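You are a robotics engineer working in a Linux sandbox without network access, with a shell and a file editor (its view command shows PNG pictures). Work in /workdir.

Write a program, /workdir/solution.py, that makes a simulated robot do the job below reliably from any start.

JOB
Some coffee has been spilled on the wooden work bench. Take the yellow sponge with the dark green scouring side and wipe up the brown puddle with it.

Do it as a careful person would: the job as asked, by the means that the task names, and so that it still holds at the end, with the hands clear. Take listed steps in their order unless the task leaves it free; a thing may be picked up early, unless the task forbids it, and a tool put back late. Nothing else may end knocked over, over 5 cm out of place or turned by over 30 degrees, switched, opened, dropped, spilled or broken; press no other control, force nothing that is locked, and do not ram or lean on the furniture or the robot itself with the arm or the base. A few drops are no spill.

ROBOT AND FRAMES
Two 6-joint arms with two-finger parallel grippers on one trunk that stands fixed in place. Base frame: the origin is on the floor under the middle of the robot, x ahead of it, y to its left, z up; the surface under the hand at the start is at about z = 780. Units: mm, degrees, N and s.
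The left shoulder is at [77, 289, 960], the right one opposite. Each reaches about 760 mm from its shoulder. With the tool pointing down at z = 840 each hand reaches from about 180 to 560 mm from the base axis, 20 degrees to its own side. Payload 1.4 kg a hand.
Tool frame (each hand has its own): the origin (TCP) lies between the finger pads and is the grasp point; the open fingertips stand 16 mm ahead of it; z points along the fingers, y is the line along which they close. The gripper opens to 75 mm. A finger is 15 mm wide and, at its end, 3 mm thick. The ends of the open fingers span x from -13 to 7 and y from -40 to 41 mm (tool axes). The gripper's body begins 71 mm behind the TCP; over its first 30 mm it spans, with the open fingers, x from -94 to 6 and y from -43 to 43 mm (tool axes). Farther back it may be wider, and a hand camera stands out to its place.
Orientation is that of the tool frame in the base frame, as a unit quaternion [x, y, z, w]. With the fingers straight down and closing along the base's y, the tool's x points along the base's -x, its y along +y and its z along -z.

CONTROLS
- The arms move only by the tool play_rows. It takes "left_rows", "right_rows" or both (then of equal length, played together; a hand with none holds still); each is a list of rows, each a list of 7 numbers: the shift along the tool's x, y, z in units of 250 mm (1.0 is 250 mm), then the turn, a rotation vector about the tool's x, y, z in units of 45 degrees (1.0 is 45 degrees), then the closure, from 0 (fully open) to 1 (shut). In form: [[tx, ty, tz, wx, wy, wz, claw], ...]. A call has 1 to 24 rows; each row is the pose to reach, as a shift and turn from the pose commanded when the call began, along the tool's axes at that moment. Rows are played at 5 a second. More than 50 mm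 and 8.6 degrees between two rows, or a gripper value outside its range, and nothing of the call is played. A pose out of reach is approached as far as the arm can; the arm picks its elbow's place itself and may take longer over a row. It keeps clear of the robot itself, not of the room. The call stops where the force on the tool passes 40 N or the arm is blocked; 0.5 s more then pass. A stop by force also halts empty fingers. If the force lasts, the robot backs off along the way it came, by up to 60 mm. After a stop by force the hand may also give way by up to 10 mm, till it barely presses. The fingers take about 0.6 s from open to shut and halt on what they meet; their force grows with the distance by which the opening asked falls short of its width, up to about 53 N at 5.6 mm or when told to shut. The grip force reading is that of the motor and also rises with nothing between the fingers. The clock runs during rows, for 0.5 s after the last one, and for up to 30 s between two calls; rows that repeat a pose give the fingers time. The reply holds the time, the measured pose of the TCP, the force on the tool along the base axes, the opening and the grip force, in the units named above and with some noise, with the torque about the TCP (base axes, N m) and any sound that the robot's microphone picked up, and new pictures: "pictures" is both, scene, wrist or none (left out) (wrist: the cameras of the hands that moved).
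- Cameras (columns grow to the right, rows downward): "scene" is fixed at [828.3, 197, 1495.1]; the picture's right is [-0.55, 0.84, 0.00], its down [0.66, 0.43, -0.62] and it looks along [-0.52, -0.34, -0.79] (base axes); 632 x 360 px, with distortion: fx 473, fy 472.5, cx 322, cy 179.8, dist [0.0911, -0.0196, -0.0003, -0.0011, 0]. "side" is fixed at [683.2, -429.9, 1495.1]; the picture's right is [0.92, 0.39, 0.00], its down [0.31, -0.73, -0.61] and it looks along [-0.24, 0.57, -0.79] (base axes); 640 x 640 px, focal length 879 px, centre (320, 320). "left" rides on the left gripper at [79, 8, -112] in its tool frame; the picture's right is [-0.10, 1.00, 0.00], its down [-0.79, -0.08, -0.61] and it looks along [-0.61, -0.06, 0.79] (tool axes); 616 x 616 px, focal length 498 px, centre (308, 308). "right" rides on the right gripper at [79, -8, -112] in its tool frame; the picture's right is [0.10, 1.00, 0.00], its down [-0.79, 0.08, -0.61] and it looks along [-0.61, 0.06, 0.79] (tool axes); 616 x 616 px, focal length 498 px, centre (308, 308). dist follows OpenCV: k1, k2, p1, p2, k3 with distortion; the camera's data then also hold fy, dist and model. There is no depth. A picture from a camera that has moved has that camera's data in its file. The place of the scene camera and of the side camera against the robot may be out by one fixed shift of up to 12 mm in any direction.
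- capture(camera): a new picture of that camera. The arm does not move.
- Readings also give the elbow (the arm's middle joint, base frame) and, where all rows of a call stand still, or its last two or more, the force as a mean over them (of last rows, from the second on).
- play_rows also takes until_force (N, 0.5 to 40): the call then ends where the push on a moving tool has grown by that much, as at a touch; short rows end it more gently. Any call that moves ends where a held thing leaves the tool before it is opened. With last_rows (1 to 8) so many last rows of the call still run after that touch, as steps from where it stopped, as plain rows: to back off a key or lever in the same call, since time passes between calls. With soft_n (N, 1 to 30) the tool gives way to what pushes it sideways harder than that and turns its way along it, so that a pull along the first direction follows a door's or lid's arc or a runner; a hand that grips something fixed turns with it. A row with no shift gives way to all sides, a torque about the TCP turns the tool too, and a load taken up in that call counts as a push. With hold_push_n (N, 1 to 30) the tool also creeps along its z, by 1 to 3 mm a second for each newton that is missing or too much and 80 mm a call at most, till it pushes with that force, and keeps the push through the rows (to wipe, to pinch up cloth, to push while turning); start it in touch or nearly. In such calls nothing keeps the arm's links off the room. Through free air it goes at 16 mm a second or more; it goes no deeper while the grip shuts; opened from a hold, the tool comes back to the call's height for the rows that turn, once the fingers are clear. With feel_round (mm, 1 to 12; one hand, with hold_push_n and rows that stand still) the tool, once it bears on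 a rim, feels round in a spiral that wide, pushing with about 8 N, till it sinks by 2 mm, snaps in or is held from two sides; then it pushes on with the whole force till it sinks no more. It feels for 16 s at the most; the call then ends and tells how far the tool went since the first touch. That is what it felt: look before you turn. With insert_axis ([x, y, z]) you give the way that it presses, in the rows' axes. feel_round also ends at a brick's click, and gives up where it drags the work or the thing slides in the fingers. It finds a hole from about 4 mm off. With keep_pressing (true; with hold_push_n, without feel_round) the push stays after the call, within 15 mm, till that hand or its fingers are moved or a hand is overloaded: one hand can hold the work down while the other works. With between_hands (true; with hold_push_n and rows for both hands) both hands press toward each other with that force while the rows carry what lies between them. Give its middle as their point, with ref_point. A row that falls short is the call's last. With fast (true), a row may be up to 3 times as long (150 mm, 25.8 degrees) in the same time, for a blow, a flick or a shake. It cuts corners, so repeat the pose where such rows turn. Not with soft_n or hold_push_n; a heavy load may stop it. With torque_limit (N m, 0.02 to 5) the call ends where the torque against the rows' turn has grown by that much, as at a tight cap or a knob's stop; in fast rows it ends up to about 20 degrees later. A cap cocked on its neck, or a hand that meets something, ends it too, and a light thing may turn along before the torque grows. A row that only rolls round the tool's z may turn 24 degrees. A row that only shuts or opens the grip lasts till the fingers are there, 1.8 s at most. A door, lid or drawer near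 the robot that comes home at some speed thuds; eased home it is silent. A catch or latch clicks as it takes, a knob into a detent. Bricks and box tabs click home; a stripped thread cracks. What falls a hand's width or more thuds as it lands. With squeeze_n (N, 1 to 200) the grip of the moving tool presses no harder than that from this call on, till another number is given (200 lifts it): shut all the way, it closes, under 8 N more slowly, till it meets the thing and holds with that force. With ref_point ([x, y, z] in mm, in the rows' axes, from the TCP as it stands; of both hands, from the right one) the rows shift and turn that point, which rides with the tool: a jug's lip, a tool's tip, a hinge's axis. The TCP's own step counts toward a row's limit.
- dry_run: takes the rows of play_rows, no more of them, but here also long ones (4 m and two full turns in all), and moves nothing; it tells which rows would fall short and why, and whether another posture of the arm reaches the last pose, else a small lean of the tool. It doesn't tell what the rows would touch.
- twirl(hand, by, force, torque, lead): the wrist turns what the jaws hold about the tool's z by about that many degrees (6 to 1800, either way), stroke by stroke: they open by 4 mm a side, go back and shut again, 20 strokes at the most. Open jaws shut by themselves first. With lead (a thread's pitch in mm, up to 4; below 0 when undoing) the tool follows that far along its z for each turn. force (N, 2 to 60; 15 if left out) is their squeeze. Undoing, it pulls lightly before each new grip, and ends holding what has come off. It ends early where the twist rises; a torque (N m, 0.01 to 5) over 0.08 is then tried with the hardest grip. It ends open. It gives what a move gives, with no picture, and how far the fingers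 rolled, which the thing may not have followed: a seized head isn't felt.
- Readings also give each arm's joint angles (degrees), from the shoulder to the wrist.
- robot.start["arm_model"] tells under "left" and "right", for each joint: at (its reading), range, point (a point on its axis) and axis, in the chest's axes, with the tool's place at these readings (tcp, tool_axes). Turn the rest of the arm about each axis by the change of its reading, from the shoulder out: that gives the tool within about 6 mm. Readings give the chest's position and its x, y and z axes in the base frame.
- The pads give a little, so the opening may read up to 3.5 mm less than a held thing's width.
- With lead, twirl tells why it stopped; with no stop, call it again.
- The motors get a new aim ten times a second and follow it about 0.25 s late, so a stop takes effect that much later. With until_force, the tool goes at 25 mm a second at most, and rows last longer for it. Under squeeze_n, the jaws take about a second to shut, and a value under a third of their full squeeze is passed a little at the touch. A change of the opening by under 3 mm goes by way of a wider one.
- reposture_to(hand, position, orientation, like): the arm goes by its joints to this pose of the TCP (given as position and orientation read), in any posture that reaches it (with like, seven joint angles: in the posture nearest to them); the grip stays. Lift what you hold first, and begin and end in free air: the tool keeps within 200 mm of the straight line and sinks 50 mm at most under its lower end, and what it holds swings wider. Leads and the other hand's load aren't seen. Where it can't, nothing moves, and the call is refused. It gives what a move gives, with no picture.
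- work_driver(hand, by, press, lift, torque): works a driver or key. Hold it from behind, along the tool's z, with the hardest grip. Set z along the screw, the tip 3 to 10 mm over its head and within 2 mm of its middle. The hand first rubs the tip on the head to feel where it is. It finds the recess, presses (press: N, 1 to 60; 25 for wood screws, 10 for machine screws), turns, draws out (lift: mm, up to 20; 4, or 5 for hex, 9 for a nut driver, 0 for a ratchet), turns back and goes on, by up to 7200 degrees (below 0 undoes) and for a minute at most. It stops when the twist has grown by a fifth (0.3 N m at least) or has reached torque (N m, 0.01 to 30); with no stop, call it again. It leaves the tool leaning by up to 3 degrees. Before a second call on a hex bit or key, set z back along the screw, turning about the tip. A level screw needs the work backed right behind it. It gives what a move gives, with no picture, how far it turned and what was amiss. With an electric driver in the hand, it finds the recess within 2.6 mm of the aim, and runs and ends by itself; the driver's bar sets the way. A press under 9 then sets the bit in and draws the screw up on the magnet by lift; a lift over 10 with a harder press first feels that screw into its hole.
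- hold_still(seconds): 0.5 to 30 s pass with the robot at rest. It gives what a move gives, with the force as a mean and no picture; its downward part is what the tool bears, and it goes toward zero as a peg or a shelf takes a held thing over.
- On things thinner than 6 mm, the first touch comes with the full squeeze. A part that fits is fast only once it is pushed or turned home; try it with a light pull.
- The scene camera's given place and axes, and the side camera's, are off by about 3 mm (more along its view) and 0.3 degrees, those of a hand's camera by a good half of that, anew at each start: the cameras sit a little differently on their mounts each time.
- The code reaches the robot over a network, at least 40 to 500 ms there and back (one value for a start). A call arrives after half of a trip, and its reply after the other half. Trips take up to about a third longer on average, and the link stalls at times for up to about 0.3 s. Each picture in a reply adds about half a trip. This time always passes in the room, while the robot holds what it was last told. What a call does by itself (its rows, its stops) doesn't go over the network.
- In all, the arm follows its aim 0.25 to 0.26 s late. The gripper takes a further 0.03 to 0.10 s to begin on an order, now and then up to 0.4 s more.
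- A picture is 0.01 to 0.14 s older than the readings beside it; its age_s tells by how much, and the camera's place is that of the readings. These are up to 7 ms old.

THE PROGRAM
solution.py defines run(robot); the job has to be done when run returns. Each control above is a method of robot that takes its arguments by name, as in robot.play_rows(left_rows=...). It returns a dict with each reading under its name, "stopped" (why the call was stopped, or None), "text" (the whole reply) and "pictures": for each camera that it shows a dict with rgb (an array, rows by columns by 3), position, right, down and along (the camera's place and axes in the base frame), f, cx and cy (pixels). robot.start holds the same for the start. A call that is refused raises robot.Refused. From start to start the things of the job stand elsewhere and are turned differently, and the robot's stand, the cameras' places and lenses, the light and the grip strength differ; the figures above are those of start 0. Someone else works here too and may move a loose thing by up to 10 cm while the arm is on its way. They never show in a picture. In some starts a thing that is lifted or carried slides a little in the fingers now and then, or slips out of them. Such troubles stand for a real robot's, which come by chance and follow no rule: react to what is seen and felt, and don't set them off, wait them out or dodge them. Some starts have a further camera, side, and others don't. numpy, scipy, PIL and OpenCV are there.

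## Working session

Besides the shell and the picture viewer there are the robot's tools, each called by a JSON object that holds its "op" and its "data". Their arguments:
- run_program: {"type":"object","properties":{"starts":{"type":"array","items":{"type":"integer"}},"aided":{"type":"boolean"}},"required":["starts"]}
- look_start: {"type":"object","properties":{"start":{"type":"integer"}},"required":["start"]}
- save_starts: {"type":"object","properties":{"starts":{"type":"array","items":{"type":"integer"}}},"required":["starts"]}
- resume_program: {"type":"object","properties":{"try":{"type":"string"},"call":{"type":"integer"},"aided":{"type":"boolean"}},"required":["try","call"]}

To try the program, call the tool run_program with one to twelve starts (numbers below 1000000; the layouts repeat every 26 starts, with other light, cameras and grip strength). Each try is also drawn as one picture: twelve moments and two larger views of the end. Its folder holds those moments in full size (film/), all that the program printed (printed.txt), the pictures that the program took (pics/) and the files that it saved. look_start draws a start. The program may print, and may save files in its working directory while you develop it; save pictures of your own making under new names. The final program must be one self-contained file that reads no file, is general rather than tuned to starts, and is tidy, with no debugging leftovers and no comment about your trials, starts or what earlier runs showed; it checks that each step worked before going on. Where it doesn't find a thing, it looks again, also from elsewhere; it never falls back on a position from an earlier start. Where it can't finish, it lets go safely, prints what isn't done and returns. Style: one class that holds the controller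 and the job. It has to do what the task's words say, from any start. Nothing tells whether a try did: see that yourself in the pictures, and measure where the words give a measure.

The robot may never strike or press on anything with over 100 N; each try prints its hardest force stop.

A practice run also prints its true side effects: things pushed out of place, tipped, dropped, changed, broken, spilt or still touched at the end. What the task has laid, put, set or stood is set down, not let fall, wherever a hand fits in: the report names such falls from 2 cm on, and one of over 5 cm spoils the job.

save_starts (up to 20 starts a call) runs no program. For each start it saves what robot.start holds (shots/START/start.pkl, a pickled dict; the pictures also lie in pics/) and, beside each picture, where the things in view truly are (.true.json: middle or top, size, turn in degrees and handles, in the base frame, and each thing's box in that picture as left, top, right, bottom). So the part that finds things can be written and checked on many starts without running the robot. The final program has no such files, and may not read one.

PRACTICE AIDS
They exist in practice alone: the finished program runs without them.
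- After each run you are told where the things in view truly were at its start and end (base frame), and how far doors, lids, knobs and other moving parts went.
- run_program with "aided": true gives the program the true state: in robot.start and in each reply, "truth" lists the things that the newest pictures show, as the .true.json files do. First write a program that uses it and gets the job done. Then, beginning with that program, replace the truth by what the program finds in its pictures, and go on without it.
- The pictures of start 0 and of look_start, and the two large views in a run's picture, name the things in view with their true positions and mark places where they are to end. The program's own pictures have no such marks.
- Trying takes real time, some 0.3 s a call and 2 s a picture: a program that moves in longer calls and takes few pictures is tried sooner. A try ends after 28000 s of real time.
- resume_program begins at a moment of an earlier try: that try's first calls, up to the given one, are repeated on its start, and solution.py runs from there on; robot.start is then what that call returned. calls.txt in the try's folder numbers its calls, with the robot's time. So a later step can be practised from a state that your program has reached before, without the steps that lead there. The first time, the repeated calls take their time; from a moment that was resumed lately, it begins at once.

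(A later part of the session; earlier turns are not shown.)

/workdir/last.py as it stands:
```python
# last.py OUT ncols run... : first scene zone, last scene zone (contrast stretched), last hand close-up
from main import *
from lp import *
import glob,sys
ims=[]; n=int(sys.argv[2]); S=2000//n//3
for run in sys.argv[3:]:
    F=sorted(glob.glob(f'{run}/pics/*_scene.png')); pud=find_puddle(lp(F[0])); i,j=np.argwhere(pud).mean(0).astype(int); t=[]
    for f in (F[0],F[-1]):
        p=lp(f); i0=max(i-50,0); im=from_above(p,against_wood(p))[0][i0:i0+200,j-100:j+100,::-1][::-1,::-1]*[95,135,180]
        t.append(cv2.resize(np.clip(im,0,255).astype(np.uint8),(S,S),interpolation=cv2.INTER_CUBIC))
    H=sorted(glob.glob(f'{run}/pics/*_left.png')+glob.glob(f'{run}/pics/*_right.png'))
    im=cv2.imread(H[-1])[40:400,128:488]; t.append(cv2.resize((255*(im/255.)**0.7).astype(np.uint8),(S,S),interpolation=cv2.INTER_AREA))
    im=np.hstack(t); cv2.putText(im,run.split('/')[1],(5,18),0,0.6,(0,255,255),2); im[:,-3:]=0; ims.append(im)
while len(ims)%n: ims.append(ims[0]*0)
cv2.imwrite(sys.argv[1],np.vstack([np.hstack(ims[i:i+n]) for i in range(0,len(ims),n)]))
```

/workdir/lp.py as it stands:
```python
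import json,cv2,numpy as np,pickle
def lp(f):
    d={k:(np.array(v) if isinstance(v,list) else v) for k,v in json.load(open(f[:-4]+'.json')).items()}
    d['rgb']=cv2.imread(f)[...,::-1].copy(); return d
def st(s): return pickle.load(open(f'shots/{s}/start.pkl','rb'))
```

{"op": "run_program", "data": {"starts": [64,66,69,70,72,73,74,77,56,71,75,67]}}

```text
start 64: the program ran to its end; ended at 141 s after 89 calls; force stops 0; side effects: none; picture: runs/017_start64/film.png
truly, at the start (base frame, mm): sponge middle [568.0, 26.0, 796.0]; sanding block middle [525.0, -105.0, 795.0], turned -28.0 degrees; printed cover middle [550.0, -230.0, 787.0], turned -98.0 degrees; build plate middle [507.0, 250.0, 783.0], turned -90.0 degrees; printed bracket middle [525.0, -355.0, 793.0], turned -75.0 degrees; resin gimbal plate middle [403.0, 470.0, 790.0], turned -70.0 degrees
truly, at the end (base frame, mm): sponge middle [566.0, 23.0, 796.0]; sanding block middle [525.0, -105.0, 795.0], turned -28.0 degrees; printed cover middle [550.0, -230.0, 787.0], turned -98.0 degrees; build plate middle [507.0, 250.0, 783.0], turned -90.0 degrees; printed bracket middle [525.0, -355.0, 793.0], turned -75.0 degrees; resin gimbal plate middle [403.0, 470.0, 790.0], turned -70.0 degrees
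truly, parts that move: bench scale tare button slides from 0 (shut) to 2 (open) mm: -0 at the start, -0 to -0 on the way, -0 at the end; charger start button slides from 0 (shut) to 2 (open) mm: -0 at the start, -0 to -0 on the way, -0 at the end; charger mode dial turns from 0 (shut) to 180 (open) degrees: 0 at the start, 0 to 0 on the way, 0 at the end
The coffee is wiped up and the sponge lies on the bench again.
work_withl look_closely=True grasp=True wipe=True carry_home=True coffee_left coffee_left=False bench_is_clean=True | calls 89 t 140.7

start 66: the program ran to its end; ended at 164 s after 102 calls; force stops 0; side effects: none; picture: runs/017_start66/film.png
truly, at the start (base frame, mm): sponge middle [633.0, 23.0, 796.0]; sanding block middle [575.0, -105.0, 795.0], turned -28.0 degrees; printed cover middle [600.0, -230.0, 787.0], turned -98.0 degrees; build plate middle [594.0, 250.0, 783.0], turned -90.0 degrees; printed bracket middle [575.0, -355.0, 793.0], turned -75.0 degrees; resin gimbal plate middle [490.0, 470.0, 790.0], turned -70.0 degrees
truly, at the end (base frame, mm): sponge middle [644.0, 24.0, 796.0]; sanding block middle [575.0, -105.0, 795.0], turned -28.0 degrees; printed cover middle [600.0, -230.0, 787.0], turned -98.0 degrees; build plate middle [594.0, 250.0, 783.0], turned -90.0 degrees; printed bracket middle [575.0, -355.0, 793.0], turned -75.0 degrees; resin gimbal plate middle [490.0, 470.0, 790.0], turned -70.0 degrees
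truly, parts that move: bench scale tare button slides from 0 (shut) to 2 (open) mm: -0 at the start, -0 to -0 on the way, -0 at the end; charger start button slides from 0 (shut) to 2 (open) mm: -0 at the start, -0 to -0 on the way, -0 at the end; charger mode dial turns from 0 (shut) to 180 (open) degrees: 0 at the start, 0 to 0 on the way, 0 at the end
The coffee is wiped up and the sponge lies on the bench again.
work_withl look_closely=True draw_nearer work_withl look_closely=True grasp=True wipe=True carry_home=True coffee_left=False coffee_left=False bench_is_clean=True | calls 102 t 163.6

start 69: the program ran to its end; ended at 130 s after 91 calls; force stops 0; side effects: none; picture: runs/017_start69/film.png
truly, at the start (base frame, mm): sponge middle [524.0, 47.0, 796.0]; build plate middle [574.0, 227.0, 783.0], turned -90.0 degrees; resin gimbal plate middle [470.0, 447.0, 790.0], turned -70.0 degrees; sanding block middle [525.0, -155.0, 795.0], turned -28.0 degrees; box of nitrile gloves middle [600.0, 457.0, 813.0], turned -90.0 degrees; printed cover middle [550.0, -280.0, 787.0], turned -98.0 degrees
truly, at the end (base frame, mm): sponge middle [495.0, -12.0, 796.0]; build plate middle [574.0, 227.0, 783.0], turned -90.0 degrees; resin gimbal plate middle [470.0, 447.0, 790.0], turned -70.0 degrees; sanding block middle [525.0, -155.0, 795.0], turned -28.0 degrees; box of nitrile gloves middle [600.0, 457.0, 813.0], turned -90.0 degrees; printed cover middle [550.0, -280.0, 787.0], turned -98.0 degrees
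truly, parts that move: bench scale tare button slides from 0 (shut) to 2 (open) mm: -0 at the start, -0 to -0 on the way, -0 at the end; charger start button slides from 0 (shut) to 2 (open) mm: -0 at the start, -0 to -0 on the way, -0 at the end; charger mode dial turns from 0 (shut) to 180 (open) degrees: 0 at the start, 0 to 0 on the way, 0 at the end
The coffee is wiped up and the sponge lies on the bench again.
work_withl look_closely=True grasp=True wipe=True carry_home=True coffee_left=False coffee_left=False bench_is_clean=True | calls 91 t 129.5

start 70: the program ran to its end; ended at 142 s after 87 calls; force stops 0; side effects: none; picture: runs/017_start70/film.png
truly, at the start (base frame, mm): sponge middle [524.0, -11.0, 796.0]; build plate middle [447.0, 150.0, 783.0], turned -90.0 degrees; sanding block middle [475.0, -205.0, 795.0], turned -28.0 degrees; resin gimbal plate middle [343.0, 370.0, 790.0], turned -70.0 degrees; box of nitrile gloves middle [473.0, 380.0, 813.0], turned -90.0 degrees; printed cover middle [500.0, -330.0, 787.0], turned -98.0 degrees; bench scale tare button middle [637.0, -15.0, 799.0], slid to -0.0 (shut 0.0, open 2.0); glue stick middle [663.0, 215.0, 828.0], turned -90.0 degrees; wash tub middle [613.0, 370.0, 825.0], turned -90.0 degrees; printed bracket middle [475.0, -455.0, 793.0], turned -75.0 degrees; bench scale middle [723.0, 40.0, 789.0], turned -90.0 degrees
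truly, at the end (base frame, mm): sponge middle [520.0, -7.0, 796.0]; build plate middle [447.0, 150.0, 783.0], turned -90.0 degrees; sanding block middle [475.0, -205.0, 795.0], turned -28.0 degrees; resin gimbal plate middle [343.0, 370.0, 790.0], turned -70.0 degrees; box of nitrile gloves middle [473.0, 380.0, 813.0], turned -90.0 degrees; printed cover middle [500.0, -330.0, 787.0], turned -98.0 degrees; bench scale tare button middle [637.0, -15.0, 799.0], slid to -0.0 (shut 0.0, open 2.0); glue stick middle [663.0, 215.0, 828.0], turned -90.0 degrees; wash tub middle [613.0, 370.0, 825.0], turned -90.0 degrees; printed bracket middle [475.0, -455.0, 793.0], turned -75.0 degrees; bench scale middle [723.0, 40.0, 789.0], turned -90.0 degrees
truly, parts that move: bench scale tare button slides from 0 (shut) to 2 (open) mm: -0 at the start, -0 to -0 on the way, -0 at the end; charger start button slides from 0 (shut) to 2 (open) mm: -0 at the start, -0 to -0 on the way, -0 at the end; spray bottle trigger turns from 0 (shut) to 20 (open) degrees: -0 at the start, -0 to -0 on the way, -0 at the end
The coffee is wiped up and the sponge lies on the bench again.
work_withr look_closely=True grasp=True wipe=True carry_home=True coffee_left coffee_left=False bench_is_clean=True | calls 87 t 141.7

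start 72: the program ran to its end; ended at 167 s after 93 calls; force stops 0; side effects: none; picture: runs/017_start72/film.png
truly, at the start (base frame, mm): sponge middle [575.0, -62.0, 796.0]; sanding block middle [575.0, -205.0, 795.0], turned -28.0 degrees; printed cover middle [600.0, -330.0, 787.0], turned -98.0 degrees; printed bracket middle [575.0, -455.0, 793.0], turned -75.0 degrees; build plate middle [624.0, 193.0, 783.0], turned -90.0 degrees
truly, at the end (base frame, mm): sponge middle [574.0, -60.0, 796.0]; sanding block middle [575.0, -205.0, 795.0], turned -28.0 degrees; printed cover middle [600.0, -330.0, 787.0], turned -98.0 degrees; printed bracket middle [575.0, -455.0, 793.0], turned -75.0 degrees; build plate middle [624.0, 193.0, 783.0], turned -90.0 degrees
truly, parts that move: bench scale tare button slides from 0 (shut) to 2 (open) mm: -0 at the start, -0 to -0 on the way, -0 at the end
The coffee is wiped up and the sponge lies on the bench again.
work_withr look_closely=True grasp=True wipe=True carry_home=True coffee_left coffee_left=False bench_is_clean=True | calls 93 t 166.2

start 73: the program ran to its end; ended at 142 s after 104 calls; force stops 0; side effects: none; picture: runs/017_start73/film.png
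truly, at the start (base frame, mm): sponge middle [560.0, -4.0, 796.0]; sanding block middle [525.0, -155.0, 795.0], turned -28.0 degrees; printed cover middle [550.0, -280.0, 787.0], turned -98.0 degrees; printed bracket middle [525.0, -405.0, 793.0], turned -75.0 degrees; build plate middle [574.0, 165.0, 783.0], turned -90.0 degrees; resin gimbal plate middle [470.0, 385.0, 790.0], turned -70.0 degrees
truly, at the end (base frame, mm): sponge middle [559.0, -2.0, 796.0]; sanding block middle [525.0, -155.0, 795.0], turned -28.0 degrees; printed cover middle [550.0, -280.0, 787.0], turned -98.0 degrees; printed bracket middle [525.0, -405.0, 793.0], turned -75.0 degrees; build plate middle [574.0, 165.0, 783.0], turned -90.0 degrees; resin gimbal plate middle [470.0, 385.0, 790.0], turned -70.0 degrees
truly, parts that move: bench scale tare button slides from 0 (shut) to 2 (open) mm: -0 at the start, -0 to -0 on the way, -0 at the end; charger start button slides from 0 (shut) to 2 (open) mm: -0 at the start, -0 to -0 on the way, -0 at the end; charger mode dial turns from 0 (shut) to 180 (open) degrees: 0 at the start, 0 to 0 on the way, 0 at the end
The coffee is wiped up and the sponge lies on the bench again.
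work_withr look_closely=True grasp=True wipe=False carry_home=True coffee_left=True wipe=True carry_home=True coffee_left coffee_left=False bench_is_clean=True | calls 104 t 141.3

start 74: the program ran to its end; ended at 198 s after 130 calls; force stops 0; side effects: none; picture: runs/017_start74/film.png
truly, at the start (base frame, mm): sponge middle [556.0, -75.0, 796.0]; sanding block middle [525.0, -205.0, 795.0], turned -28.0 degrees; build plate middle [507.0, 150.0, 783.0], turned -90.0 degrees; printed cover middle [550.0, -330.0, 787.0], turned -98.0 degrees; printed bracket middle [525.0, -455.0, 793.0], turned -75.0 degrees; resin gimbal plate middle [403.0, 370.0, 790.0], turned -70.0 degrees; box of nitrile gloves middle [533.0, 380.0, 813.0], turned -90.0 degrees
truly, at the end (base frame, mm): sponge middle [556.0, -68.0, 796.0]; sanding block middle [525.0, -205.0, 795.0], turned -28.0 degrees; build plate middle [507.0, 150.0, 783.0], turned -90.0 degrees; printed cover middle [550.0, -330.0, 787.0], turned -98.0 degrees; printed bracket middle [525.0, -455.0, 793.0], turned -75.0 degrees; resin gimbal plate middle [403.0, 370.0, 790.0], turned -70.0 degrees; box of nitrile gloves middle [533.0, 380.0, 813.0], turned -90.0 degrees
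truly, parts that move: bench scale tare button slides from 0 (shut) to 2 (open) mm: -0 at the start, -0 to -0 on the way, -0 at the end; charger start button slides from 0 (shut) to 2 (open) mm: -0 at the start, -0 to -0 on the way, -0 at the end; charger mode dial turns from 0 (shut) to 180 (open) degrees: 0 at the start, 0 to 0 on the way, 0 at the end
The coffee is wiped up and the sponge lies on the bench again.
work_withr look_closely=True grasp=True wipe=False carry_home=False work_withr look_closely=True grasp=True wipe=True carry_home=True coffee_left=False coffee_left=False bench_is_clean=True | calls 130 t 197.7

start 77: the program ran to its end; ended at 124 s after 86 calls; force stops 0; side effects: none; picture: runs/017_start77/film.png
truly, at the start (base frame, mm): sponge middle [592.0, -53.0, 796.0]; build plate middle [555.0, 150.0, 783.0], turned -90.0 degrees; sanding block middle [575.0, -205.0, 795.0], turned -28.0 degrees; resin gimbal plate middle [451.0, 370.0, 790.0], turned -70.0 degrees; printed cover middle [600.0, -330.0, 787.0], turned -98.0 degrees
truly, at the end (base frame, mm): sponge middle [594.0, -48.0, 796.0]; sanding block middle [575.0, -205.0, 795.0], turned -28.0 degrees; build plate middle [555.0, 150.0, 783.0], turned -90.0 degrees; resin gimbal plate middle [451.0, 370.0, 790.0], turned -70.0 degrees; printed cover middle [600.0, -330.0, 787.0], turned -98.0 degrees
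truly, parts that move: bench scale tare button slides from 0 (shut) to 2 (open) mm: -0 at the start, -0 to -0 on the way, -0 at the end; charger start button slides from 0 (shut) to 2 (open) mm: -0 at the start, -0 to -0 on the way, -0 at the end; charger mode dial turns from 0 (shut) to 180 (open) degrees: 0 at the start, 0 to 0 on the way, 0 at the end
The coffee is wiped up and the sponge lies on the bench again.
work_withr look_closely=True grasp=True wipe=True carry_home=True coffee_left coffee_left=False bench_is_clean=True | calls 86 t 123.3

start 56: the program ran to its end; ended at 177 s after 123 calls; force stops 0; side effects: none; picture: runs/017_start56/film.png
truly, at the start (base frame, mm): sponge middle [698.0, -59.0, 796.0]; sanding block middle [525.0, -155.0, 795.0], turned -28.0 degrees; printed cover middle [550.0, -280.0, 787.0], turned -98.0 degrees; printed bracket middle [525.0, -405.0, 793.0], turned -75.0 degrees; build plate middle [535.0, 200.0, 783.0], turned -90.0 degrees; printed bracket middle [610.0, -450.0, 793.0], turned -35.0 degrees; support offcut middle [510.0, -545.0, 784.0], turned 20.0 degrees
truly, at the end (base frame, mm): sponge middle [605.0, -73.0, 796.0]; sanding block middle [525.0, -155.0, 795.0], turned -28.0 degrees; printed cover middle [550.0, -280.0, 787.0], turned -98.0 degrees; printed bracket middle [525.0, -405.0, 793.0], turned -75.0 degrees; build plate middle [535.0, 200.0, 783.0], turned -90.0 degrees; printed bracket middle [610.0, -450.0, 793.0], turned -35.0 degrees; support offcut middle [510.0, -545.0, 784.0], turned 20.0 degrees
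truly, parts that move: bench scale tare button slides from 0 (shut) to 2 (open) mm: -0 at the start, -0 to -0 on the way, -0 at the end; charger start button slides from 0 (shut) to 2 (open) mm: -0 at the start, -0 to -0 on the way, -0 at the end; charger mode dial turns from 0 (shut) to 180 (open) degrees: 0 at the start, 0 to 0 on the way, 0 at the end
The coffee is wiped up and the sponge lies on the bench again.
work_withr look_closely=True draw_nearer work_withr look_closely=True grasp=True wipe=True carry_home=True coffee_left=False coffee_left=False bench_is_clean=True | calls 123 t 176.6

start 71: the program ran to its end; ended at 309 s after 180 calls; force stops 1, the hardest at 40 N; side effects: none; picture: runs/017_start71/film.png
truly, at the start (base frame, mm): sponge middle [675.0, -92.0, 796.0]; sanding block middle [525.0, -155.0, 795.0], turned -28.0 degrees; printed cover middle [550.0, -280.0, 787.0], turned -98.0 degrees; build plate middle [574.0, 165.0, 783.0], turned -90.0 degrees; printed bracket middle [525.0, -405.0, 793.0], turned -75.0 degrees; resin gimbal plate middle [470.0, 385.0, 790.0], turned -70.0 degrees; box of nitrile gloves middle [600.0, 395.0, 813.0], turned -90.0 degrees
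truly, at the end (base frame, mm): sponge middle [615.0, -74.0, 796.0]; sanding block middle [525.0, -155.0, 795.0], turned -28.0 degrees; printed cover middle [550.0, -280.0, 787.0], turned -98.0 degrees; build plate middle [574.0, 165.0, 783.0], turned -90.0 degrees; printed bracket middle [525.0, -405.0, 793.0], turned -75.0 degrees; resin gimbal plate middle [470.0, 385.0, 790.0], turned -70.0 degrees; box of nitrile gloves middle [600.0, 395.0, 813.0], turned -90.0 degrees
truly, parts that move: charger start button slides from 0 (shut) to 2 (open) mm: -0 at the start, -0 to -0 on the way, -0 at the end; bench scale tare button slides from 0 (shut) to 2 (open) mm: -0 at the start, -0 to -0 on the way, -0 at the end; charger mode dial turns from 0 (shut) to 180 (open) degrees: 0 at the start, 0 to 0 on the way, 0 at the end
The coffee is wiped up and the sponge lies on the bench again.
work_withr look_closely=True draw_nearer work_withr look_closely=True draw_nearer work_withr look_closely=True draw_nearer work_withr look_closely=True grasp=True wipe=True carry_home=True coffee_left=False coffee_left=False bench_is_clean=True | calls 180 t 308.4

start 75: the program ran to its end; ended at 170 s after 135 calls; force stops 0; side effects: none; picture: runs/017_start75/film.png
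truly, at the start (base frame, mm): sponge middle [593.0, -9.0, 796.0]; sanding block middle [575.0, -155.0, 795.0], turned -28.0 degrees; resin gimbal plate middle [474.0, 420.0, 790.0], turned -70.0 degrees; printed cover middle [600.0, -280.0, 787.0], turned -98.0 degrees; printed bracket middle [575.0, -405.0, 793.0], turned -75.0 degrees; box of nitrile gloves middle [604.0, 430.0, 813.0], turned -90.0 degrees; printed bracket middle [660.0, -450.0, 793.0], turned -35.0 degrees
truly, at the end (base frame, mm): sponge middle [603.0, 2.0, 796.0]; sanding block middle [575.0, -155.0, 795.0], turned -28.0 degrees; resin gimbal plate middle [474.0, 420.0, 790.0], turned -70.0 degrees; printed cover middle [600.0, -280.0, 787.0], turned -98.0 degrees; printed bracket middle [575.0, -405.0, 793.0], turned -75.0 degrees; box of nitrile gloves middle [604.0, 430.0, 813.0], turned -90.0 degrees; printed bracket middle [660.0, -450.0, 793.0], turned -35.0 degrees
truly, parts that move: bench scale tare button slides from 0 (shut) to 2 (open) mm: -0 at the start, -0 to -0 on the way, -0 at the end; charger start button slides from 0 (shut) to 2 (open) mm: -0 at the start, -0 to -0 on the way, -0 at the end; charger mode dial turns from 0 (shut) to 180 (open) degrees: 0 at the start, 0 to 0 on the way, 0 at the end
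The coffee is wiped up and the sponge lies on the bench again.
work_withr look_closely=True draw_nearer work_withr look_closely=True draw_nearer work_withr look_closely=True grasp=True wipe=True carry_home=True coffee_left coffee_left=False bench_is_clean=True | calls 135 t 169.6

start 67: the program ran to its end; ended at 185 s after 150 calls; force stops 0; side effects: none; picture: runs/017_start67/film.png
truly, at the start (base frame, mm): sponge middle [711.0, -147.0, 796.0]; sanding block middle [575.0, -155.0, 795.0], turned -28.0 degrees; printed cover middle [600.0, -280.0, 787.0], turned -98.0 degrees; printed bracket middle [575.0, -405.0, 793.0], turned -75.0 degrees; build plate middle [624.0, 168.0, 783.0], turned -90.0 degrees; resin gimbal plate middle [520.0, 388.0, 790.0], turned -70.0 degrees; support offcut middle [560.0, -545.0, 784.0], turned 20.0 degrees
truly, at the end (base frame, mm): sponge middle [598.0, -46.0, 796.0]; sanding block middle [575.0, -155.0, 795.0], turned -28.0 degrees; printed cover middle [600.0, -280.0, 787.0], turned -98.0 degrees; printed bracket middle [575.0, -405.0, 793.0], turned -75.0 degrees; build plate middle [624.0, 168.0, 783.0], turned -90.0 degrees; resin gimbal plate middle [520.0, 388.0, 790.0], turned -70.0 degrees; support offcut middle [560.0, -545.0, 784.0], turned 20.0 degrees
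truly, parts that move: charger start button slides from 0 (shut) to 2 (open) mm: -0 at the start, -0 to -0 on the way, -0 at the end; charger mode dial turns from 0 (shut) to 180 (open) degrees: 0 at the start, 0 to 0 on the way, 0 at the end; bench scale tare button slides from 0 (shut) to 2 (open) mm: -0 at the start, -0 to -0 on the way, -0 at the end
The coffee is wiped up and the sponge lies on the bench again.
work_withr look_closely=True draw_nearer work_withr look_closely=True draw_nearer work_withl look_closely=True grasp=True wipe=True carry_home=True coffee_left coffee_left=False bench_is_clean=True | calls 150 t 185.2
```

```bash
cd /workdir && sed -i 's/pud=find_puddle(lp(F\[0\]));/pud=next(m for m in (find_puddle(lp(F[0].replace("scene",c))) for c in ("scene","side")) if m is not None);/' last.py && python last.py pics/u5.png 3 runs/017_* runs/012_*; grep -v "plan_press\|plan_grip (left\|capture\|calibrate" runs/017_start71/dbg.txt | cut -c1-170 | awk '/grasp \(/{exit} {print}' | head -120
```

```text
[1] find_puddle (pic) -> mask(4396 at [412.3 -52.3]) 
[1] fit_level (pic, 0.5) -> Place([678.3 -97.3] -67.2) 
[1] survey () -> Place([678.3 -97.3] -67.2) 
[1] plan_grip (right, Place([678.3 -97.3] -67.2)) -> ((0, 30, 2), -135.2) 
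[2]     l 8 t 3.1 [278.2 401.  999.9] F [-1.3, -1.8, -0.4] gap 74.8 0.3 
[2] work_with (right) -> None 
[3]     r 9 t 5.8 [ 572.  -133.4  913.8] F [-13.0, -3.4, -3.5] gap 75.1 0.1 
[4] fit_free  -> Pose([680.1 -87.8 818.6] yaw -66.2 tilt 2.8) tcp in sponge [  -2.5 -112.7  100.7]
[5]     r 8 t 8.9 [ 342.1 -103.1  914.7] F [5.4, 1.9, 1.6] gap 75.1 0.0 
[6] find_puddle (pic) -> mask(4592 at [408.7 -46.8]) 
[7]     r 7 t 11.8 [ 343.9 -198.6  968. ] F [-6.3, -1.1, -2.8] gap 75.1 0.1 
[8] fit_level (pic, 0.5) -> Place([678.1 -97.4] -67.3) 
[8] look_closely (Place([678.3 -97.3] -67.2)) -> True 
[8] plan_grip (right, Place([678.3 -97.3] -67.2)) -> ((0, 30, 2), -123.9) 
[8] plan_place (Place([678.3 -97.3] -67.2), (0, 36, 2), 25) -> Place([618.3 -97.3] -7.2) 
[9]     r 18 t 16.8 [655.9 -94.8 867.3] F [-14.4, -7.5, -0.2] gap 75.1 0.0 
[10] fit_free  -> Pose([676.2 -95.3 816.4] yaw -66.7 tilt 0.3) tcp in sponge [ -8.3 -18.7  50.9]
[11]     r 2 t 18.6 [675.1 -91.2 850.2] F [-15.8, -6.6, -1.1] gap 75.1 0.1 
[12] fit_free  -> Pose([677.2 -98.4 812.3] yaw -67.0 tilt 0.1) tcp in sponge [-7.4  0.8 37.9]
[13]     r 1 t 20.5 [ 670.2 -100.5  832.2] F [14.7, 6.5, -0.3] gap 75.1 0.1 
[14] fit_free  -> Pose([678.2 -98.1 812.6] yaw -67.0 tilt 0.3) tcp in sponge [-0.9 -8.1 19.7]
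[15]     r 1 t 22.1 [679.5 -96.1 861.1] F [-10.3, -4.8, 0.2] gap 75.1 0.0 
[16] fit_free  -> Pose([677.4 -98.1 811.5] yaw -66.9 tilt 0.4) tcp in sponge [-1.2  2.4 49.6]
[17]     r 2 t 23.8 [675.9 -97.5 841.4] F [-10.9, -6.1, -0.6] gap 75.1 0.0 
[18] fit_free  -> Pose([677.3 -97.5 812.1] yaw -67.0 tilt 0.2) tcp in sponge [-0.5 -1.2 29.2]
[18] hover (Place([678.3 -97.3] -67.2), (55.4, 45, 2), 3) -> Place([677.3 -97.5] -67.0) 
[19]     r 3 t 26.1 [676.1 -97.6 841.5] F [-3.0, -0.5, -0.3] gap 44.2 0.2 
[20]     r 5 t 27.9 [681.9 -95.7 821.6] F [-1.7, -0.4, 4.1] gap 44.2 0.0 
[21] fit_free  -> Pose([688.8 -95.5 811.3] yaw -91.5 tilt 6.6) tcp in sponge [ 0.4 -8.   9.5]
[22]     r 4 t 30.1 [680.5 -96.2 839.4] F [-6.6, -3.5, -0.8] gap 44.2 0.1 
[23]     r 4 t 31.8 [681.5 -95.8 887.4] F [-10.8, -4.3, -0.6] gap 44.2 0.0 
[24]     r 3 t 34.4 [681.5 -95.8 884. ] F [4.2, 1.9, -0.1] gap 74.9 0.1 
[24] draw_nearer (Place([678.3 -97.3] -67.2)) -> None 
[25]     r 10 t 37.2 [ 347.6 -198.   960.2] F [3.9, 1.4, 1.8] gap 74.9 0.0 
[26]     l 8 t 39.7 [312.1 116.7 969.6] F [-5.1, 4.0, -2.2] gap 74.8 0.0 
[27] fit_level (pic, 0.5) -> Place([682. -97.] -67.6) 
[27] survey () -> Place([682. -97.] -67.6) 
[27] plan_grip (right, Place([682. -97.] -67.6)) -> ((0, 30, 2), -130.2) 
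[28]     l 8 t 42.7 [ 278.3  400.1 1000.5] F [-1.7, -3.5, -1.7] gap 74.8 0.1 
[28] work_with (right) -> None 
[29]     r 9 t 45.4 [ 575.3 -132.9  913.5] F [-10.5, -4.0, -2.4] gap 74.9 0.0 
[30] fit_free  -> Pose([681.4 -94.9 808.1] yaw -67.5 tilt 0.4) tcp in sponge [  -5.8 -112.1  106. ]
[31]     r 9 t 48.5 [ 338.5 -100.7  914.8] F [4.6, 3.1, 1.1] gap 74.9 0.1 
[32] find_puddle (pic) -> mask(4596 at [408.8 -48.8]) 
[33]     r 7 t 51.4 [ 343.4 -200.3  966.8] F [-5.9, -1.5, -2.1] gap 74.9 0.1 
[34] fit_level (pic, 0.5) -> Place([681.8 -97.1] -67.8) 
[34] look_closely (Place([682. -97.] -67.6)) -> True 
[34] plan_grip (right, Place([682. -97.] -67.6)) -> ((0, 30, 2), -127.8) 
[34] plan_place (Place([682. -97.] -67.6), (0, 36, 2), 25) -> Place([622. -97.] -7.6) 
[35]     r 18 t 56.5 [656.2 -92.1 868.4] F [-12.8, -6.2, -0.6] gap 74.9 0.0 
[36] fit_free  -> Pose([680.2 -96.7 815.8] yaw -67.2 tilt 0.3) tcp in sponge [-13.5 -20.5  52.5]
[37]     r 2 t 58.2 [674.2 -91.4 850.2] F [-16.1, -6.5, -0.5] gap 74.9 0.0 
[38] fit_free  -> Pose([681.5 -99.5 812.3] yaw -67.4 tilt 0.1) tcp in sponge [-10.3  -3.7  37.9]
[39]     r 1 t 59.9 [ 669.2 -100.7  829.9] F [11.0, 4.7, -0.9] gap 74.9 0.2 
[40] fit_free  -> Pose([682.  -99.3 813. ] yaw -67.4 tilt 0.2) tcp in sponge [ -3.6 -12.3  17. ]
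[41]     r 2 t 61.9 [678.9 -96.6 859.1] F [-15.2, -7.2, -0.1] gap 74.9 0.0 
[42] fit_free  -> Pose([681.7 -99.2 811.6] yaw -67.4 tilt 0.3) tcp in sponge [-3.6 -1.7 47.5]
[43]     r 1 t 63.7 [678.  -96.2 853. ] F [-6.0, -2.9, 1.1] gap 74.9 0.2 
[44] fit_free  -> Pose([681.8 -99.  811.6] yaw -67.4 tilt 0.1) tcp in sponge [-4.  -2.4 41.4]
[44] hover (Place([682. -97.] -67.6), (55.6, 45, 6), 3) -> Place([681.8 -99. ] -67.4) 
[45]     r 3 t 65.8 [677.4 -97.2 850.1] F [-8.3, -3.2, 0.1] gap 44.1 0.0 
[46]     r 6 t 68.0 [682.3 -94.5 822.7] F [-11.2, -5.6, 4.0] gap 44.1 0.0 
[47] fit_free  -> Pose([686.3 -97.6 811.6] yaw -68.4 tilt 6.3) tcp in sponge [-5.  -3.6 10.5]
[48]     r 5 t 70.5 [686.3 -97.5 824.3] F [8.6, 4.4, 2.2] gap 44.1 0.0 
[49]     r 2 t 71.8 [681.8 -98.7 825. ] F [6.7, 2.7, 2.2] gap 44.1 0.1 
[50] fit_free  -> Pose([688.2 -97.7 812. ] yaw -52.0 tilt 0.3) tcp in sponge [-3.3 -5.7 13. ]
[51]     r 5 t 74.3 [687.3 -97.8 826.4] F [-10.9, -2.5, 2.8] gap 44.1 0.2 
[52]     r 2 t 75.6 [684.1 -98.7 826.1] F [9.4, 2.8, 1.3] gap 44.1 0.1 
[53] fit_free  -> Pose([691.5 -95.8 812.5] yaw -30.5 tilt 0.9) tcp in sponge [-4.9 -6.  13.7]
[54]     r 5 t 78.1 [687.9 -97.6 826.5] F [-6.8, -0.8, 3.0] gap 44.1 0.0 
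[55]     r 2 t 79.4 [684.8 -98.9 825.3] F [-6.5, -1.0, 2.3] gap 44.1 0.1 
[56] fit_free  -> Pose([691.3 -93.6 812.4] yaw -11.1 tilt 1.0) tcp in sponge [-5.3 -6.2 13.1]
[57]     r 4 t 81.5 [682.4 -98.2 835.2] F [-1.5, -0.1, -1.0] gap 44.1 0.1 
[58]     r 4 t 83.3 [679.9 -99.3 871.9] F [-12.2, -2.7, -1.0] gap 44.1 0.0 
[59]     r 3 t 85.0 [683.  -98.5 883.5] F [3.0, 0.3, 0.5] gap 75.1 0.0 
[59] draw_nearer (Place([682. -97.] -67.6)) -> None 
[60]     r 11 t 88.0 [ 346.8 -200.2  960.7] F [5.5, 2.0, 2.6] gap 75.1 0.1 
[61]     l 8 t 90.5 [312.4 117.7 969.7] F [-5.3, 4.3, -3.1] gap 74.8 0.1 
[62] fit_level (pic, 0.5) -> Place([688.6 -92. ] -6.8) 
[62] survey () -> Place([688.6 -92. ] -6.8) 
[62] plan_grip (right, Place([688.6 -92. ] -6.8)) -> ((0, 42, 16), -7.6) 
[63]     l 8 t 93.6 [278.8 401.1 998.6] F [-4.2, -2.2, -2.3] gap 74.8 0.0 
[63] work_with (right) -> None 
[64]     r 9 t 96.3 [ 583.2 -129.9  912.5] F [5.4, 1.0, 2.3] gap 75.1 0.0 
[65] fit_free  -> Pose([687.6 -91.6 809.5] yaw -6.8 tilt 0.7) tcp in sponge [-100.4  -50.   102.1]
[66]     r 9 t 99.5 [ 338.  -100.9  914. ] F [5.6, 3.8, 2.5] gap 75.1 0.1 
[67] find_puddle (pic) -> mask(4596 at [409.4 -49.4]) 
[68]     r 7 t 102.2 [ 344.3 -200.4  964.3] F [-3.3, -0.8, -1.2] gap 75.1 0.1 
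[69] fit_level (pic, 0.5) -> Place([688.6 -92. ] -7.0) 
[69] look_closely (Place([688.6 -92. ] -6.8)) -> True 
[69] plan_grip (right, Place([688.6 -92. ] -6.8)) -> ((0, 42, 16), -9.5) 
[69] plan_place (Place([688.6 -92. ] -6.8), (0, 36, 2), 25) -> Place([613.6 -77. ] 8.2) 
[70]     r 18 t 107.3 [ 667.7 -100.7  869.4] F [3.1, 2.4, 0.5] gap 75.1 0.1 
[71] fit_free  -> Pose([688.5 -92.9 814.8] yaw -7.0 tilt 0.4) tcp in sponge [-19.3 -10.5  54.7]
[72]     r 2 t 109.1 [687.7 -92.7 850.3] F [-12.3, -4.2, -0.4] gap 75.1 0.1 
[73] fit_free  -> Pose([688.2 -92.  812.2] yaw -7.1 tilt 0.1) tcp in sponge [-0.4 -0.9 38.1]
[73] hover (Place([688.6 -92. ] -6.8), (25.1, 45, 2), 3) -> Place([688.2 -92. ] -7.1) 
[74]     r 3 t 111.4 [688.5 -92.9 850.1] F [0.0, 0.1, 1.3] gap 44.2 0.1 
[75]     r 6 t 113.6 [692.3 -91.2 825. ] F [-0.6, 0.2, 2.2] gap 44.2 0.8 
[76] fit_free  -> Pose([691.4 -90.6 811.7] yaw -7.7 tilt 3.2) tcp in sponge [ 0.3 -0.9 13.4]
[77]     r 3 t 115.5 [685.6 -90.  824.5] F [13.9, 3.8, 0.9] gap 44.2 0.2 
[78]     r 3 t 117.0 [670.2 -88.4 825. ] F [12.7, 4.2, 0.5] gap 44.2 0.1 
[79] fit_free  -> Pose([673.2 -88.2 811.9] yaw -7.1 tilt 1.2) tcp in sponge [-2.7 -0.6 13.2]
[80]     r 1 t 118.6 [669.5 -87.3 824.3] F [7.2, 1.1, 1.2] gap 44.2 0.6 
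[81]     r 3 t 120.1 [649.8 -84.1 824.8] F [10.6, 2.9, 0.7] gap 44.2 0.1 
[82] fit_free  -> Pose([653.2 -84.1 811.7] yaw -7.2 tilt 1.2) tcp in sponge [-3.1 -0.5 13.2]
[83]     r 1 t 121.8 [649.6 -83.4 824.2] F [-0.1, -1.0, 1.5] gap 44.2 0.3 
[84]     r 3 t 123.3 [632.2 -80.2 824.1] F [7.8, 1.6, 1.3] gap 44.2 0.2 
[85] fit_free  -> Pose([635.7 -79.8 811.4] yaw -7.1 tilt 1.2) tcp in sponge [-3.2 -0.9 12.8]
[86]     r 1 t 124.9 [631.8 -78.9 824.5] F [8.6, 2.8, 0.4] gap 44.2 0.2 
[87]     r 3 t 126.3 [613.  -76.5 824. ] F [7.1, 1.2, 1.1] gap 44.2 0.2 
[88] fit_free  -> Pose([616.4 -76.2 811.3] yaw -6.6 tilt 1.1) tcp in sponge [-3.2 -0.8 12.8]
[89]     r 4 t 128.6 [610.  -79.  830.7] F [-0.8, -1.3, -3.4] gap 44.2 0.0 
[90]     r 4 t 130.3 [608.7 -80.3 870.6] F [5.9, 2.8, -2.2] gap 44.2 0.0 
[91]     r 3 t 132.0 [608.2 -80.7 870.9] F [1.6, 1.0, -2.4] gap 75.1 0.0 
[91] draw_nearer (Place([688.6 -92. ] -6.8)) -> None 
[92]     r 8 t 134.5 [ 347.1 -199.9  959.1] F [6.3, 1.7, 1.4] gap 75.1 0.1 
[93]     l 8 t 136.9 [312.6 117.3 969.7] F [-6.4, 4.8, -2.9] gap 74.8 0.1 
[94] fit_level (pic, 0.5) -> Place([615.4 -78.7] -5.7) 
[94] survey () -> Place([615.4 -78.7] -5.7) 
```

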